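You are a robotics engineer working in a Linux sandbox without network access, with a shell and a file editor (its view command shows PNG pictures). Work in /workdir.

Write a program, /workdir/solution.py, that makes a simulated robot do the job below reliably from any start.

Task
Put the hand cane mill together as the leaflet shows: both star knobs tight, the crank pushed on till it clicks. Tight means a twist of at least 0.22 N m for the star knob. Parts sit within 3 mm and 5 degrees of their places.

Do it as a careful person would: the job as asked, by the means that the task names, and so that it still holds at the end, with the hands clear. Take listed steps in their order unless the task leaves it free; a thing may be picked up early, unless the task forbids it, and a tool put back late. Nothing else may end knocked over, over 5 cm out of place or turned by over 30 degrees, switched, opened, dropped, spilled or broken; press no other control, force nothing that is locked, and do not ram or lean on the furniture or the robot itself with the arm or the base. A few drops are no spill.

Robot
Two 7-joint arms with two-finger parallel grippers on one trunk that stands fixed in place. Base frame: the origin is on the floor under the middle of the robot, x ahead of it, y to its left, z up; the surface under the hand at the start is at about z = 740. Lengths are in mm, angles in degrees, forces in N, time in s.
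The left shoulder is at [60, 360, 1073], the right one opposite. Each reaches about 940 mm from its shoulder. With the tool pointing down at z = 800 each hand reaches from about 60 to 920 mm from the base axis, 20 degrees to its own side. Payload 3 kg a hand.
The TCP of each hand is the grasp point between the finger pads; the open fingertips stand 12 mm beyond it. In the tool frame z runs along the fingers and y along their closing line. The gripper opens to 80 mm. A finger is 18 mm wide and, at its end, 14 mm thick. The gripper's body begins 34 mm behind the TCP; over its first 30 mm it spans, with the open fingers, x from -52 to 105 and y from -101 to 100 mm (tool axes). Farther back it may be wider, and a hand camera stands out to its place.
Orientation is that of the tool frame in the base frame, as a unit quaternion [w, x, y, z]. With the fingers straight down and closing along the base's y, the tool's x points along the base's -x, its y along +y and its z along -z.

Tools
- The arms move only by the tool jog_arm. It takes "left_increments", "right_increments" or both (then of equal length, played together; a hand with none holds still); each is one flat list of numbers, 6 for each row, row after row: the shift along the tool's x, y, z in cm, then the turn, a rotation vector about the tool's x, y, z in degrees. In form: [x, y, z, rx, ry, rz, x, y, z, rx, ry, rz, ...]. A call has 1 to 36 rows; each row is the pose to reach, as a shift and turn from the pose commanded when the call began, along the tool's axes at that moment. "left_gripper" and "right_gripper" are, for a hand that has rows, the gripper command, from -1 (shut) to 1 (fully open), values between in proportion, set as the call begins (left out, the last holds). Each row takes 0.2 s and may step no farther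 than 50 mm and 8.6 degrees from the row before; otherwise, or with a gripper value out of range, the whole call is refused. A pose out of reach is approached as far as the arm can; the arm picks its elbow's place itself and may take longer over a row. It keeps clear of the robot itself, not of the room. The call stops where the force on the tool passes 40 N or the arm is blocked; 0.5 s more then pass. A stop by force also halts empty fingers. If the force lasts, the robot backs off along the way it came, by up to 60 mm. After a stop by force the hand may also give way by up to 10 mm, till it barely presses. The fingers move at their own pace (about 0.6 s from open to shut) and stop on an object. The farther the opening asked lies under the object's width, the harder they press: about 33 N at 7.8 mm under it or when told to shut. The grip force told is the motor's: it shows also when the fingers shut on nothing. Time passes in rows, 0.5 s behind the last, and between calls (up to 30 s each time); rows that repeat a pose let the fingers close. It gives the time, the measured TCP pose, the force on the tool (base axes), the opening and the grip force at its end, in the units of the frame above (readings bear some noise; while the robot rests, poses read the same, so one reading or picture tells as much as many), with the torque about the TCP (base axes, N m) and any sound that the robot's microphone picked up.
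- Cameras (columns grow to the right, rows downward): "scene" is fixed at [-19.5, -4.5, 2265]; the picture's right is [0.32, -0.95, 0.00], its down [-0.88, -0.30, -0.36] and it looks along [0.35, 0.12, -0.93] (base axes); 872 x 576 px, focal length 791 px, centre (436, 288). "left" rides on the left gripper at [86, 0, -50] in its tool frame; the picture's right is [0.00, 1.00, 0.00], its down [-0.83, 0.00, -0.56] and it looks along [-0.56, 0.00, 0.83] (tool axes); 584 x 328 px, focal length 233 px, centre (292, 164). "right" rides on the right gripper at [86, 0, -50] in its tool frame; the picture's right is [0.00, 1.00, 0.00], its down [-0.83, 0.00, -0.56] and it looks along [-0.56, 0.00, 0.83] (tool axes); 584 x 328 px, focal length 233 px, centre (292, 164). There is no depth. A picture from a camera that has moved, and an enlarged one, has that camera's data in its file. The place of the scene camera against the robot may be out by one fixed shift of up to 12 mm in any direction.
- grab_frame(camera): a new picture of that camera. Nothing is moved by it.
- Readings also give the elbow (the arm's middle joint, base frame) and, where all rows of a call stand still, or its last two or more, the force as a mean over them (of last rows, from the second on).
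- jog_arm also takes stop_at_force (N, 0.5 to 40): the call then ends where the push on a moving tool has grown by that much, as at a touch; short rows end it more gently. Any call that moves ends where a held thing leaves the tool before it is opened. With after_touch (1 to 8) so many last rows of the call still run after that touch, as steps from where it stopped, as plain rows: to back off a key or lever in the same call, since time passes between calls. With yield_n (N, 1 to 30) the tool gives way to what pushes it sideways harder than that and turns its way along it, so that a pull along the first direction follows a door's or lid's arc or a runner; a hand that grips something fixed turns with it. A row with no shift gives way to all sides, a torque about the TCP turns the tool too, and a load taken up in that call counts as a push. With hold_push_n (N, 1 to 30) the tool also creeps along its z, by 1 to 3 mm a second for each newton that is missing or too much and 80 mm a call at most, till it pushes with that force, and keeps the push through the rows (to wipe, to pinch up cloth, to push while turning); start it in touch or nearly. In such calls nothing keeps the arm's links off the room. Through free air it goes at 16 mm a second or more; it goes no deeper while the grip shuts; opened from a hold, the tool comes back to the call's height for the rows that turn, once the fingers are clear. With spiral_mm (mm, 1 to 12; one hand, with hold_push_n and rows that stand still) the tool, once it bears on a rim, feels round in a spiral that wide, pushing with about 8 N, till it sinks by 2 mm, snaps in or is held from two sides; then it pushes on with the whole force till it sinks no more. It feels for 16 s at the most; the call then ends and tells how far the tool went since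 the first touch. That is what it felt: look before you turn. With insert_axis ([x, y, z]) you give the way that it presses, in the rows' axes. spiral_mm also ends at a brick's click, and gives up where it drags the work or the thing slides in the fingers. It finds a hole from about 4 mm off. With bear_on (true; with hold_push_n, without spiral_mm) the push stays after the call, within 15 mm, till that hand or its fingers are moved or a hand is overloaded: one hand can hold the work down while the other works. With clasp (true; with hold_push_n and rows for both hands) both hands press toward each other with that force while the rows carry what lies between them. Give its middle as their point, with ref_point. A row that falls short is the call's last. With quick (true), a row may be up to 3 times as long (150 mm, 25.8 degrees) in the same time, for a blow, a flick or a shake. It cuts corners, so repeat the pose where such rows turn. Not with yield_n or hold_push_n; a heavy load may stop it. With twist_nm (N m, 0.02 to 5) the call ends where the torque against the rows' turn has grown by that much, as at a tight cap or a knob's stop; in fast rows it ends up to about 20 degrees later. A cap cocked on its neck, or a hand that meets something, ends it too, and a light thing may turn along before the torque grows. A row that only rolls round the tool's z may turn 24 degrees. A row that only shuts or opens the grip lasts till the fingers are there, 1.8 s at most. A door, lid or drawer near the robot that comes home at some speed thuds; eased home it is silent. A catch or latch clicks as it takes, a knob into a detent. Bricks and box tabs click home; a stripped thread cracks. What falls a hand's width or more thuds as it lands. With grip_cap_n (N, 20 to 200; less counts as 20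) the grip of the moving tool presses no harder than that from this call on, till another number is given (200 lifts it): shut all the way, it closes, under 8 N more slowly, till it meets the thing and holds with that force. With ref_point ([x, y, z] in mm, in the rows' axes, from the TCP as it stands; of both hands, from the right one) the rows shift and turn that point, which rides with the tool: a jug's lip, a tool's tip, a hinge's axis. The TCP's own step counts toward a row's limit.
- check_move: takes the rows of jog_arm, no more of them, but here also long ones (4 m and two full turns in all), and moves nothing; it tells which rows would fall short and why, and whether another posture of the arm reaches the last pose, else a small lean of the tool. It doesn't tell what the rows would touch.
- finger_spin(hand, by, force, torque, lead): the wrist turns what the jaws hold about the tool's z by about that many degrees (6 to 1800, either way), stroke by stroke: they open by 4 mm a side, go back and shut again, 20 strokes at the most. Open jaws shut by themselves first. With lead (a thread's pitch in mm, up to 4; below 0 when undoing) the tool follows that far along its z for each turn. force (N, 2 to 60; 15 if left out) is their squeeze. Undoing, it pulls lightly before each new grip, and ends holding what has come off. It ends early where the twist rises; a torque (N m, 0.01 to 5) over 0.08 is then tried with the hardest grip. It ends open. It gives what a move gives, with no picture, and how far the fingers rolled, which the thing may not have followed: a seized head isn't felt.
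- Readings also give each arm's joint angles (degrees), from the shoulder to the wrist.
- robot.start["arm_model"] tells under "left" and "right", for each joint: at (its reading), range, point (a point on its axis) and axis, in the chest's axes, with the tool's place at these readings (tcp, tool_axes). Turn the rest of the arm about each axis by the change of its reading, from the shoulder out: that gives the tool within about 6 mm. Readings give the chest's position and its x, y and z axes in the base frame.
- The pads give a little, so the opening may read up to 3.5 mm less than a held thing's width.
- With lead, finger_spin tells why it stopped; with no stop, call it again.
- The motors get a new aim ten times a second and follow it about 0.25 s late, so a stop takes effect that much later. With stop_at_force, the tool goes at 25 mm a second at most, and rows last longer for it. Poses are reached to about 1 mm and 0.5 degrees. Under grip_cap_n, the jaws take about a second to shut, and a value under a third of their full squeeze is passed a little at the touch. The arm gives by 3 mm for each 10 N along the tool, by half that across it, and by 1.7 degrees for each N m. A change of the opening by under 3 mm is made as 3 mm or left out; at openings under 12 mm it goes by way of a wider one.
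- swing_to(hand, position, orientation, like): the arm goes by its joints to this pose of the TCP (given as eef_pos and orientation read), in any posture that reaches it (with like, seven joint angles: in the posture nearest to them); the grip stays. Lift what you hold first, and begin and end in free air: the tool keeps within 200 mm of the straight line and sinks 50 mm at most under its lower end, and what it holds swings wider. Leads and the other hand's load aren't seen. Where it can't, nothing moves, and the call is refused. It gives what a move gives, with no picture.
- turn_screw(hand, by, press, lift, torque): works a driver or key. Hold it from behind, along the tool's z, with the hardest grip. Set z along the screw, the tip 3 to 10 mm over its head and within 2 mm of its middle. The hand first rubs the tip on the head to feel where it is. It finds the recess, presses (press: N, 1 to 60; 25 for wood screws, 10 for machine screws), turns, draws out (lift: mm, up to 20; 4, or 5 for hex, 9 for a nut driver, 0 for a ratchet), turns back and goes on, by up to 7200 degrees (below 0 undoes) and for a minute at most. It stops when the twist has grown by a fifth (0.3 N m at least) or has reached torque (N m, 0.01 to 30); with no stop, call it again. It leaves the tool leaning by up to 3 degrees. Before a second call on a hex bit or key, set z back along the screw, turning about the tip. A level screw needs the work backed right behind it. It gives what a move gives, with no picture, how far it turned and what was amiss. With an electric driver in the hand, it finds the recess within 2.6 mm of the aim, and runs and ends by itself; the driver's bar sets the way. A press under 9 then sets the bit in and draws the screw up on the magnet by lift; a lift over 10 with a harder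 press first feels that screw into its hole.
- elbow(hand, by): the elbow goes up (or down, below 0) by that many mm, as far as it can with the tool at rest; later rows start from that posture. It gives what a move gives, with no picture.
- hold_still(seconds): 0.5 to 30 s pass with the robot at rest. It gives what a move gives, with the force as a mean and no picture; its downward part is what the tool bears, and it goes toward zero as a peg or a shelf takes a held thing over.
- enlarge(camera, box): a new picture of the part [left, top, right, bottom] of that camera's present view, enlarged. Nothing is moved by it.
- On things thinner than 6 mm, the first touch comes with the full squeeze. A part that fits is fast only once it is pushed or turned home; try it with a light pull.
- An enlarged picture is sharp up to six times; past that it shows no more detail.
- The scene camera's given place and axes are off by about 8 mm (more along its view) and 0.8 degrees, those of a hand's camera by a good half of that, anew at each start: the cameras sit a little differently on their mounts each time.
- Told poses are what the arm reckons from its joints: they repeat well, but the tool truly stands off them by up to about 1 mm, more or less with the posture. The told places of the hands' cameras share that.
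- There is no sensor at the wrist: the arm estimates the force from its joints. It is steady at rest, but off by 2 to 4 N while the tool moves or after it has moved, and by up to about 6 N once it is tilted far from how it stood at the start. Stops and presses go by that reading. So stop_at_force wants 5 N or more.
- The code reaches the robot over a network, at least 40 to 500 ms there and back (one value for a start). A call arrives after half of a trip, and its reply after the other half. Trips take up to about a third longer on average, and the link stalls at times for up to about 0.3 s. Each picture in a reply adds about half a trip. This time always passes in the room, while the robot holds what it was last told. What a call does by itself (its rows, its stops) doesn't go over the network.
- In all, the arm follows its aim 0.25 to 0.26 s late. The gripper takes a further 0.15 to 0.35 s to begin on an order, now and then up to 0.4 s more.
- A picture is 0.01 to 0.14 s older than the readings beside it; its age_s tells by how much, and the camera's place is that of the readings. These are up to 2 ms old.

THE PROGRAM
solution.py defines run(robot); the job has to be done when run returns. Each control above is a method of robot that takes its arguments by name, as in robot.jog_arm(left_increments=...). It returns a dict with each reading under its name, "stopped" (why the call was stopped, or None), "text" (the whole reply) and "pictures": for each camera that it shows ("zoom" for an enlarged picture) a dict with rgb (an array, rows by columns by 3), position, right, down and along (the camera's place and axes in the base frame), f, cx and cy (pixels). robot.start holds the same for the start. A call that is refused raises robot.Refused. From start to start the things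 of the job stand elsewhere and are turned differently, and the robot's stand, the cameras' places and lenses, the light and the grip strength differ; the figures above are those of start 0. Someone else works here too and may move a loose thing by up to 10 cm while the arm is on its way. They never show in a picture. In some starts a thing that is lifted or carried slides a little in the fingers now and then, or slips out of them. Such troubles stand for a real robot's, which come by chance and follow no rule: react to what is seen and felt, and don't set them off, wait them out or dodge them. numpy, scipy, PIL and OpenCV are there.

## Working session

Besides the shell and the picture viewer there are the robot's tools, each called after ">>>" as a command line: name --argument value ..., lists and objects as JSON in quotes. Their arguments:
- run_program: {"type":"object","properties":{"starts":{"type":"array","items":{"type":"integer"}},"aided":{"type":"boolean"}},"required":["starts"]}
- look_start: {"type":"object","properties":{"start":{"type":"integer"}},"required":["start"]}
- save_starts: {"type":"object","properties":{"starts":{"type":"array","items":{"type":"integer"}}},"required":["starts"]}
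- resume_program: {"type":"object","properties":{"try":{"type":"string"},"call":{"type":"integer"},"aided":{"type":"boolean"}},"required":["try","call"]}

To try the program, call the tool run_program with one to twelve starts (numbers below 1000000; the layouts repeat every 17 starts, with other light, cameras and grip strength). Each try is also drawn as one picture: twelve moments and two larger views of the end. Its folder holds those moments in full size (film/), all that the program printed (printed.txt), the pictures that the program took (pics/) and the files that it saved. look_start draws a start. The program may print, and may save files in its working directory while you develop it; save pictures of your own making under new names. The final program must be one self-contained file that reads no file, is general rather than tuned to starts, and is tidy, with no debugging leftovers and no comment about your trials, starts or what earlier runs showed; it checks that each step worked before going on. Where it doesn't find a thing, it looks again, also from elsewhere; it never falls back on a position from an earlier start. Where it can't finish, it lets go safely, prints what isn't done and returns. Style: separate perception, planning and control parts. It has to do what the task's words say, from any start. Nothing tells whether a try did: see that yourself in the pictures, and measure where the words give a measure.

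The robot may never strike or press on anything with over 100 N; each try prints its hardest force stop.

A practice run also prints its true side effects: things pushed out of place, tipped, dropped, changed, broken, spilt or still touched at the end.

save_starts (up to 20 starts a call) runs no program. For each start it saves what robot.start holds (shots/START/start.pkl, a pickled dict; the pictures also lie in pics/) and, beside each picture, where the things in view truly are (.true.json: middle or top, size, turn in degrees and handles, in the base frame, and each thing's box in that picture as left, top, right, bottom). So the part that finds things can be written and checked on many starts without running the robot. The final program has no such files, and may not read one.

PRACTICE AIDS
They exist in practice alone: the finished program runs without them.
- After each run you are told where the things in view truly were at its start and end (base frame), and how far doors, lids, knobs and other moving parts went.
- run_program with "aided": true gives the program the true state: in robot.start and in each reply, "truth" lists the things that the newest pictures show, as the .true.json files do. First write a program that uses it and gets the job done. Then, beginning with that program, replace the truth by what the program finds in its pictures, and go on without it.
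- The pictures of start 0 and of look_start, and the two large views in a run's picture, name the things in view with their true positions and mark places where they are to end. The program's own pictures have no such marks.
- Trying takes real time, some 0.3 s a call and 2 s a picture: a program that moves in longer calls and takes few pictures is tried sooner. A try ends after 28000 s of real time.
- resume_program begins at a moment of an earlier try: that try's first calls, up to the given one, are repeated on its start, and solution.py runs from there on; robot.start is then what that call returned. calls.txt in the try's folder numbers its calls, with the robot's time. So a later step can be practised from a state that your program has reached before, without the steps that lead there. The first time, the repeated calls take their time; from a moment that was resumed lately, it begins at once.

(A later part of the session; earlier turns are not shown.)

View /workdir/view/a.jpg

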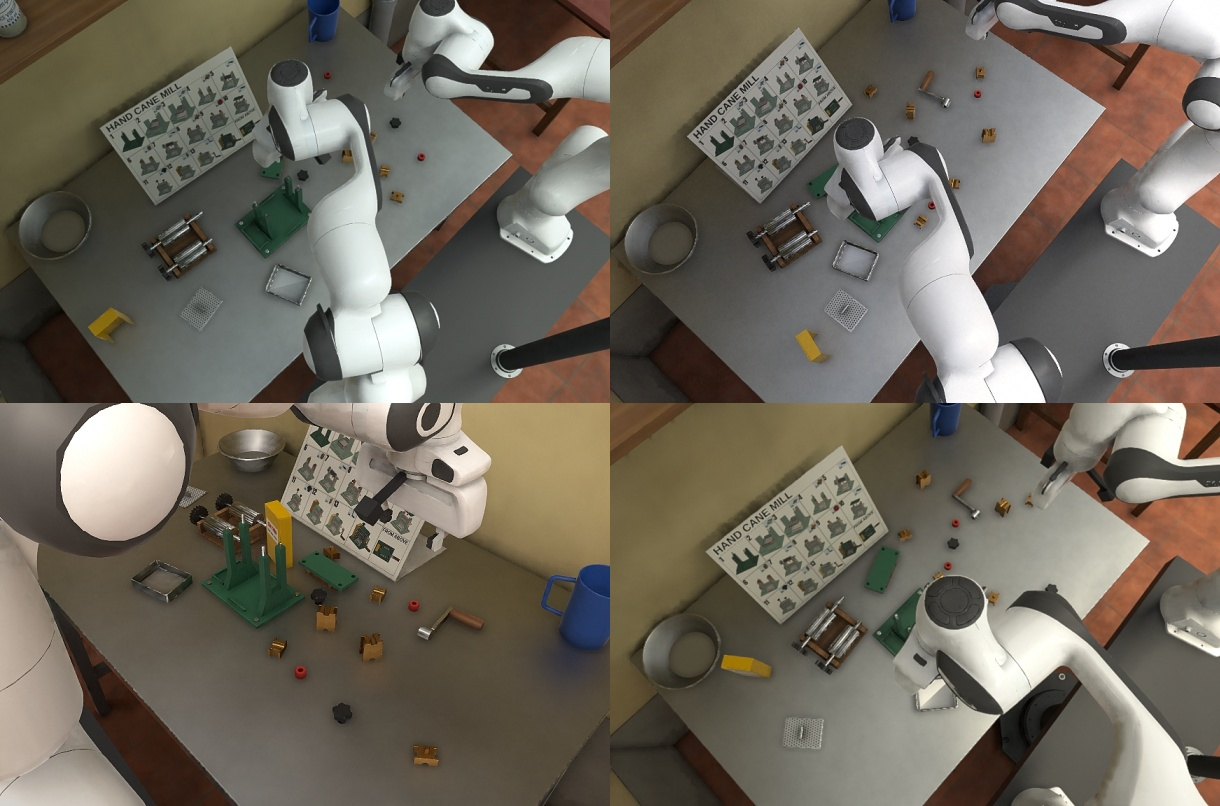

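```bash
cd /workdir && wc -l src/*.py && cat src/00_head.py src/10_shapes.py
```

```text
   231 src/00_head.py
   202 src/10_shapes.py
   239 src/20_view.py
   178 src/30_search.py
   227 src/35_scene.py
   163 src/40_steps.py
   429 src/45_plan.py
   161 src/60_arm.py
   343 src/70_job.py
  2173 total
"""Puts the hand cane mill together with two arms, in the order of the leaflet.

Geometry    rigid poses, and the parts and the hand as unions of convex pieces
Perception  finds those shapes in pictures by their edges and colours
Planning    arm postures, grips and ways that touch nothing
Control     motion, touch and grip of one arm
Job         the steps of the leaflet, each checked before the next

Lengths are in mm and angles in degrees. A pose is a 4 x 4 matrix.
"""
import itertools
import re
from contextlib import suppress
from dataclasses import dataclass, replace
from functools import cached_property, lru_cache

import cv2
import numpy as np
from scipy.ndimage import median_filter
from scipy.optimize import linear_sum_assignment
from scipy.spatial import ConvexHull, cKDTree
from scipy.spatial.transform import Rotation

# =============================================================================
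# Geometry
# =============================================================================

TABLE = 740.0


def shift(x=0.0, y=0.0, z=0.0):
    pose = np.eye(4)
    pose[:3, 3] = x, y, z
    return pose


def screw(six):
    """The pose given by a shift and a rotation vector."""
    pose = shift(*six[:3])
    pose[:3, :3] = cv2.Rodrigues(np.radians(np.asarray(six[3:], float)))[0]
    return pose


def unscrew(pose):
    return np.r_[pose[:3, 3], Rotation.from_matrix(pose[:3, :3]).as_rotvec(degrees=True)]


def turn(x=0.0, y=0.0, z=0.0):
    return screw([0, 0, 0, x, y, z])


def inverse(pose):
    return np.linalg.inv(pose)


def apply(pose, points):
    return np.asarray(points, float) @ pose[:3, :3].T + pose[:3, 3]


def pose_from_axes(position, axes):
    pose = shift(*position)
    left, _, right = np.linalg.svd(np.transpose(axes))
    pose[:3, :3] = left @ right
    return pose


def blend(first, second, share):
    return first @ screw(unscrew(inverse(first) @ second) * share)


def apart(first, second):
    """Distance and angle between two poses."""
    six = unscrew(inverse(first) @ second)
    return np.linalg.norm(six[:3]), np.linalg.norm(six[3:])


def heading(pose):
    return np.degrees(np.arctan2(pose[1, 0], pose[0, 0]))


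def unit(vectors):
    return vectors / np.maximum(np.linalg.norm(vectors, axis=-1, keepdims=True), 1e-9)


def tipped(up):
    """The least turn that points a direction upward."""
    return turn(*Rotation.align_vectors([(0, 0, 1)], [up])[0].as_rotvec(degrees=True))


DOWN = turn(y=180)
BALL = unit(np.array([corner for corner in itertools.product((-1, 0, 1), repeat=3) if any(corner)], float))


class Piece:
    """The convex hull of some corners, with the tint of its surface."""

    def __init__(self, corners, tint=None):
        self.corners = np.asarray(corners, float)
        self.tint = tint

    def moved(self, pose):
        return Piece(apply(pose, self.corners), self.tint)

    @cached_property
    def hull(self):
        return ConvexHull(self.corners)

    @cached_property
    def planes(self):
        return np.unique(self.hull.equations.round(5), axis=0)

    def edges(self):
        """Each edge as the numbers of its corners and the normals of its two faces."""
        normals, faces = self.hull.equations[:, :3], self.hull.simplices
        for face, neighbours in enumerate(self.hull.neighbors):
            for k, other in enumerate(neighbours):
                if other > face and normals[face] @ normals[other] < 0.99999:
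                    yield faces[face, k - 1], faces[face, k - 2], normals[face], normals[other]


def box(x, y, z, tint=None):
    """A box from a range along each axis; a single number is a half width."""
    return Piece(list(itertools.product(*[(-r, r) if np.isscalar(r) else r for r in (x, y, z)])), tint)


def lathe(profile, tint=None, at=(0, 0), sides=24):
    """A round piece about an upright axis, from pairs of radius and height."""
    angles = (np.arange(sides) + 0.5) * 2 * np.pi / sides
    return Piece([(at[0] + r * np.cos(a), at[1] + r * np.sin(a), z) for r, z in profile for a in angles], tint)


def rod(radius, low, high, tint=None, at=(0, 0)):
    return lathe([(radius, low), (radius, high)], tint, at)


def loft(sections, tint=None):
    """A piece through level rectangles, each given as ranges in x and y and a height."""
    return Piece(np.vstack([box(x, y, (z,)).corners for x, y, z in sections]), tint)


class Shape:
    """A rigid union of convex pieces, with points along its edges and on its skin."""

    def __init__(self, pieces, spacing=1.5):
        self.pieces = list(pieces)
        self.spacing = spacing
        self.corners = np.vstack([piece.corners for piece in self.pieces])
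        self.middle = (self.corners.min(0) + self.corners.max(0)) / 2
        self.radius = np.linalg.norm(self.corners - self.middle, axis=1).max()
        self.planes = np.vstack([piece.planes for piece in self.pieces]).astype(np.float32)
        self.firsts = np.cumsum([0] + [len(piece.planes) for piece in self.pieces[:-1]])

    def heights(self, points):
        return np.asarray(points, np.float32) @ self.planes[:, :3].T + self.planes[:, 3]

    def clearance(self, points):
        """How far, at least, each point lies outside the shape; below zero inside it."""
        return np.maximum.reduceat(self.heights(points), self.firsts, axis=1).min(axis=1)

    def hides(self, points, eye, margin):
        """Whether the shape, grown by the margin, lies between each point and the eye."""
        here, there = self.heights(points) - margin, self.heights(eye) - margin
        with np.errstate(divide="ignore", invalid="ignore"):
            crossing = here / (here - there)
        enter = np.where(here > 0, np.where(there > 0, 2, crossing), 0)
        leave = np.where((there > 0) & (here <= 0), crossing, 1)
        return (np.maximum.reduceat(enter, self.firsts, axis=1)
                < np.minimum.reduceat(leave, self.firsts, axis=1)).any(axis=1)

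    @cached_property
    def edges(self):
        """Points on the outer edges: place, direction and the normals on both sides."""
        rows = []
        for piece in self.pieces:
            for i, j, first, second in piece.edges():
                start, span = piece.corners[i], piece.corners[j] - piece.corners[i]
                count = max(1, round(np.linalg.norm(span) / self.spacing))
                rows += [(start + span * (k + 0.5) / count, span, first, second) for k in range(count)]
        place, span, first, second = np.transpose(rows, (1, 0, 2))
        outer = np.ones(len(place), bool)
        for normal in (first, second, unit(first + second)):
            outer &= self.clearance(place + 0.3 * normal) > 0.1
        return place[outer], unit(span[outer]), first[outer], second[outer]

    @cached_property
    def skin(self):
        """Points spread over the outer faces: place, normal and tint."""
        chance = np.random.default_rng(0)
        places, normals, tints = [], [], []
        for piece in self.pieces:
            faces = piece.corners[piece.hull.simplices]
            areas = np.linalg.norm(np.cross(faces[:, 1] - faces[:, 0], faces[:, 2] - faces[:, 0]), axis=1) / 2
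            count = int(areas.sum() / (2 * self.spacing) ** 2) + 1
            chosen = chance.choice(len(faces), count, p=areas / areas.sum())
            places.append(np.einsum("nk,nkd->nd", chance.dirichlet([1, 1, 1], count), faces[chosen]))
            normals.append(piece.hull.equations[chosen, :3])
            tints += [piece.tint or ""] * count
        places, normals = np.vstack(places), np.vstack(normals)
        outer = self.clearance(places + 0.3 * normals) > 0.1
        return places[outer], normals[outer], np.array(tints)[outer]

    @cached_property
    def wires(self):
        return np.vstack([self.corners, self.edges[0]])

    @cached_property
    def cloud(self):
        return cKDTree(np.vstack([self.wires, self.skin[0]]))

    def bottom(self, pose):
        return apply(pose, self.corners)[:, 2].min()

    def grounded(self, pose):
        """A pose raised or lowered till the shape just touches height zero."""
        return shift(z=-self.bottom(pose)) @ pose

    def least_clearance(self, points, enough):
        low, high = self.corners.min(0) - enough, self.corners.max(0) + enough
        near = points[((points > low) & (points < high)).all(axis=1)]
        return min(float(self.clearance(near).min()), enough) if len(near) else enough


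def room(shape, pose, solids, enough=12.0):
    """The least gap between a shape and some others, counted only up to what is enough."""
    least = enough
    for other, place in solids:
        relative = inverse(pose) @ place
        if shape.clearance(apply(relative, [other.middle]))[0] < other.radius + least:
            least = shape.least_clearance(apply(relative, other.wires), least)
            least = other.least_clearance(apply(inverse(relative), shape.wires), least)
    return least


# The mill's axes: the origin is on the table midway between the uprights, y runs
# along the rollers towards the gears and z is up.
SIDES = (-1, 1)
UPRIGHT = 58.5
STUD = 21.35
POCKET = 93.8
PLATE = 10.0
PAN_LEDGE = 12.0
POST_TOP = 155.0
STUD_TOP = 179.5
LONG_SHAFT = 100.0
PITCH = 1.25


def frame_shape():
    pieces = [loft([(70.2, (-80.1, 117.6), 0), (70.2, (-80.1, 117.6), 6.1), (66.3, (-76.2, 113.7), PLATE)], "green")]
    for side in SIDES:
        thick = side * UPRIGHT + np.array([-7.8, 7.8])
        pieces.append(loft([(44.5, thick, PLATE), (28.8, thick, 51.8)], "green"))
        for post in SIDES:
            wide, narrow = (post * np.array([inner, 28.8]) for inner in (13.9, 15.5))
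            top, tip = (STUD_TOP, 3.0) if post == side else (164.4, 2.5)
            pieces += [loft([(wide, thick, 51.8), (wide, thick, 150.9), (narrow, thick, POST_TOP)], "green"),
                       lathe([(3.8, POST_TOP), (3.8, top - 2), (tip, top)], at=(post * STUD, side * UPRIGHT), sides=16),
                       lathe([(5.2, PLATE), (5.2, 12)], at=(post * 58.5, 17.2 + side * 83.7), sides=12)]
        pieces += [box((side * 57.05, side * 61.4), 29.9, (PLATE, 15), "green"),
                   box((side * 37.3, side * 41.2), (72.1, 115.5), (PLATE, 16.3), "green"),
                   box(41.2, (POCKET + side * 17.15, POCKET + side * 21.7), (PLATE, 16.3), "green")]
    return Shape(pieces, 2.5)


def pan_shape():
    outer = np.array([(43.3, 50.4), (41.9, 53.6), (38.7, 55), (-38.7, 55), (-41.9, 53.6), (-43.3, 50.4)])
    outer = np.vstack([outer, -outer])
    rings = [(outer, 0), (outer, 22), (outer * [0.97, 0.976], 23.5), (outer * [0.936, 0.95], 22), (outer * [0.936, 0.95], 0)]
    walls = [Piece([(*ring[k - j], z) for ring, z in rings for j in (0, 1)]) for k in range(len(outer))]
    ledges = [box(40, (side * 46, side * 52.5), (2, PAN_LEDGE)) for side in SIDES]
    return Shape([box(41, 53, (0, 2)), *walls, *ledges], 2.5)


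def block_shape(height, top_groove, bottom_groove, pin=False):
    angles = np.linspace(0, np.pi, 7)
    across, deep = 6.5 * np.cos(angles), 6.5 * np.sin(angles)
    pieces = [Piece([(12.5 * end, across[j], z) for end in SIDES for j in (k, k + 1)
                     for z in (deep[j] * bottom_groove, height - deep[j] * top_groove)], "brass") for k in range(6)]
    for side in SIDES:
        pieces.append(box(12.5, (side * 6.5, side * 13), (0, height), "brass"))
        pieces += [box((end * 8.75, end * 12.5), (side * 13, side * 19), (0, height), "brass") for end in SIDES]
    if pin:
        pieces.append(lathe([(4, height), (4, 28), (2.7, 30)], "brass", sides=16))
    return Shape(pieces, 1.2)


def roller_shape(shaft):
    pieces = [rod(21.8, -44, 44), rod(5.8, 44, 80.2), rod(25.5, 80.2, 93.5, "black"),
              lathe([(5.8, -44), (5.8, 2 - shaft), (4.8, -shaft)])]
    return Shape([piece.moved(turn(x=-90)) for piece in pieces], 2.0)


def bridge_shape():
    hole_rims = [rod(4.7, 9, 10.15, at=(i * UPRIGHT, j * STUD)) for i in SIDES for j in SIDES]
    return Shape([box(69, 29, (0, 10), "green"), *hole_rims], 2.0)


def knob_shape():
    outline = [(0, 0), (12.5, 7.2), (16.4, 3.7), (18, 1.4)]
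    levels = [(0.88, 13), (1, 16.6), (1, 24.6), (0.86, 28)]
    lobe = Piece([(x * size, y * size * side, z) for x, y in outline for side in SIDES for size, z in levels], "black")
    return Shape([rod(9.1, 0, 13, "black"), *[lobe.moved(turn(z=30 + 60 * k)) for k in range(6)]], 1.2)


def cover_shape():
    walls = [box(15.7, (side * 33.8, side * 35.65), (0, 143), "yellow") for side in SIDES]
    return Shape([box((-15.7, -13.9), 35.65, (0, 143), "yellow"), box(15.7, 35.65, (141, 143), "yellow"), *walls], 2.5)


def crank_shape():
    pieces = [rod(12, 0, 24), rod(7.5, -0.15, 1), box((0, 98), 7, (16.6, 23.4)),
              lathe([(8.3, 24), (11.4, 32.6), (11.4, 88.4), (8.8, 94.5)], "wood", at=(88.7, 0))]
    return Shape([piece.moved(turn(x=90)) for piece in pieces])


def rack_shape():
    cheeks = [box(62, (side * 52.4, side * 64.1), (4, 37.5), "wood") for side in SIDES]
    return Shape([box(68, 69.7, (0, 4), "wood"), *cheeks], 3.0)


@dataclass(frozen=True, eq=False)
class Kind:
    """A sort of thing. It looks the same after a turn of one period about its upright and, if reversible,
    upside down. It is laid out at a level over the table; on the table it can lie in any of its tilts.
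    A match found by searching has to beat the score that chance can give its outline."""
    name: str
    shape: Shape
    tint: str
    count: int = 1
    period: float = 180.0
    reversible: bool = False
    level: float = 0.0
    tilts: tuple = (turn(),)
    chance: float = 0.3

    @cached_property
    def patch(self):
        """The middle and the radius of the part that has the tint."""
        places, _, tints = self.shape.skin
        places = places[tints == (self.tint or "")]
        return places.mean(0), 1.2 * np.sqrt(places.var(0).sum())

    @cached_property
    def rests(self):
        """Its poses on a level at height zero, from the right way up to upside down."""
        return [self.shape.grounded(tilt) for tilt in self.tilts]

    @cached_property
    def lies(self):
        """Its poses at any level, beginning with the one in which it is laid out."""
        return [shift(z=self.level)] * (self.level > 0) + self.rests

    def twins(self, pose):
        """The poses in which it is just the same as in this one."""
        ways_up = [pose] + [pose @ self.shape.grounded(DOWN)] * self.reversible
        return [way_up @ turn(z=angle) for way_up in ways_up for angle in np.arange(0, 360, max(self.period, 15))]

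    def span(self, pose):
        """The turn about the vertical after which it looks the same, in this pose."""
        return self.period if abs(pose[2, 2]) > 0.99 else 360


ROUND = 1.0
ON_ITS_SIDES = (turn(), turn(y=90), turn(x=90))
FRAME = Kind("frame", frame_shape(), "green", period=360, chance=0.22)
PAN = Kind("juice pan", pan_shape(), None, tilts=(turn(), DOWN))
SIEVE = Kind("pulp sieve", Shape([box(38.2, 50.2, (0, 2.8)), box(17, 2.4, (2.8, 20.7))], 2.0), None, tilts=(turn(), turn(x=159.5)))
LOW_BLOCK = Kind("low bearing block", block_shape(17.8, True, False), "brass", 2, tilts=(*ON_ITS_SIDES, DOWN), chance=0.4)
TALL_BLOCK = replace(LOW_BLOCK, name="tall bearing block", shape=block_shape(49, True, True), reversible=True, tilts=ON_ITS_SIDES)
PINNED_BLOCK = replace(LOW_BLOCK, name="pinned bearing block", shape=block_shape(17.8, False, True, pin=True),
                       tilts=(*ON_ITS_SIDES, turn(y=130), turn(x=143)))
SHORT_ROLLER = Kind("short roller", roller_shape(74), "black", period=360, level=35.8, tilts=(turn(x=1.7),), chance=0.22)
LONG_ROLLER = replace(SHORT_ROLLER, name="long roller", shape=roller_shape(LONG_SHAFT))
BUFFER = Kind("rubber buffer", Shape([lathe([(9.6, 0), (11, 2), (11, 14), (9.6, 16)], "red")], 1.0), "red", 2, ROUND,
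              reversible=True, tilts=(turn(), turn(y=90)))
BRIDGE = Kind("bridge plate", bridge_shape(), "green", reversible=True, level=14)
KNOB = Kind("star knob", knob_shape(), "black", 2, 60, tilts=(turn(), turn(y=64), turn(y=90), DOWN))
COVER = Kind("gear cover", cover_shape(), "yellow", period=360, tilts=(*ON_ITS_SIDES, turn(y=-90), turn(x=-90), DOWN),
             chance=0.25)
CRANK = Kind("crank", crank_shape(), "wood", period=360, tilts=(turn(-2.2, 1.4), turn(-2.2, -1.4) @ DOWN))
RACK = Kind("roller rack", rack_shape(), "wood", chance=0.22)
LEAFLET = Kind("leaflet", Shape([box((0, 297), 210, (-2, 0)).moved(turn(y=-60))], 5.0), None, period=360)
STAND = Kind("bridge stand", Shape([box(46, 29, (0, 14), "wood")], 3.0), "wood")


@dataclass(eq=False)
class Thing:
    """A thing of some kind. Its score tells how well it matched the pictures, and its evidence also how much
    of them it explained. A doubtful thing has to be looked at from several sides before it is taken."""
    kind: Kind
    pose: np.ndarray
    score: float = 0.0
    evidence: float = 0.0
    loose: bool = True
    doubtful: bool = False

    @property
    def convinces(self):
        return self.score > self.kind.chance

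    @property
    def solid(self):
        return self.kind.shape, self.pose

    @property
    def middle(self):
        return apply(self.pose, self.kind.shape.middle)

    @property
    def spot(self):
        return apply(self.pose, self.kind.patch[0])


@lru_cache(maxsize=200)
def fingers_shape(opening):
    """The fingers in the tool's axes."""
    pieces = []
    for side in SIDES:
        def span(inner, outer):
            return side * (opening / 2 + np.array([inner, outer]))
        pieces += [loft([(8.8, layer, -5.2), (8.8, layer, 9.5), (6.5, layer, 12)]) for layer in (span(0, 9.5), span(9.5, 14.5))]
        pieces += [loft([(9, span(7.9, 15.5), -5.2), (10.5, span(18, 26), -23)]), box(10.5, span(12, 26), (-34, -23))]
    return Shape(pieces, 1.0)


HAND_BODY = Shape([loft([(20, 100, -34), (29, 100, -60), (29, 100, -107)]), box((73, 106), 12, (-83, -50)),
                   loft([((20, 40), 5, -98), ((20, 30), 5, -90), ((74, 84), 5, -70)]), box((-52, -29), 16, (-80, -45)),
                   lathe([(44.5, -107), (44.5, -260)], sides=12), box(30, (-88, 100), (-146, -107))])


@lru_cache(maxsize=None)
def hand_shape(opening):
    return Shape(fingers_shape(opening).pieces + HAND_BODY.pieces, 3.0)
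```

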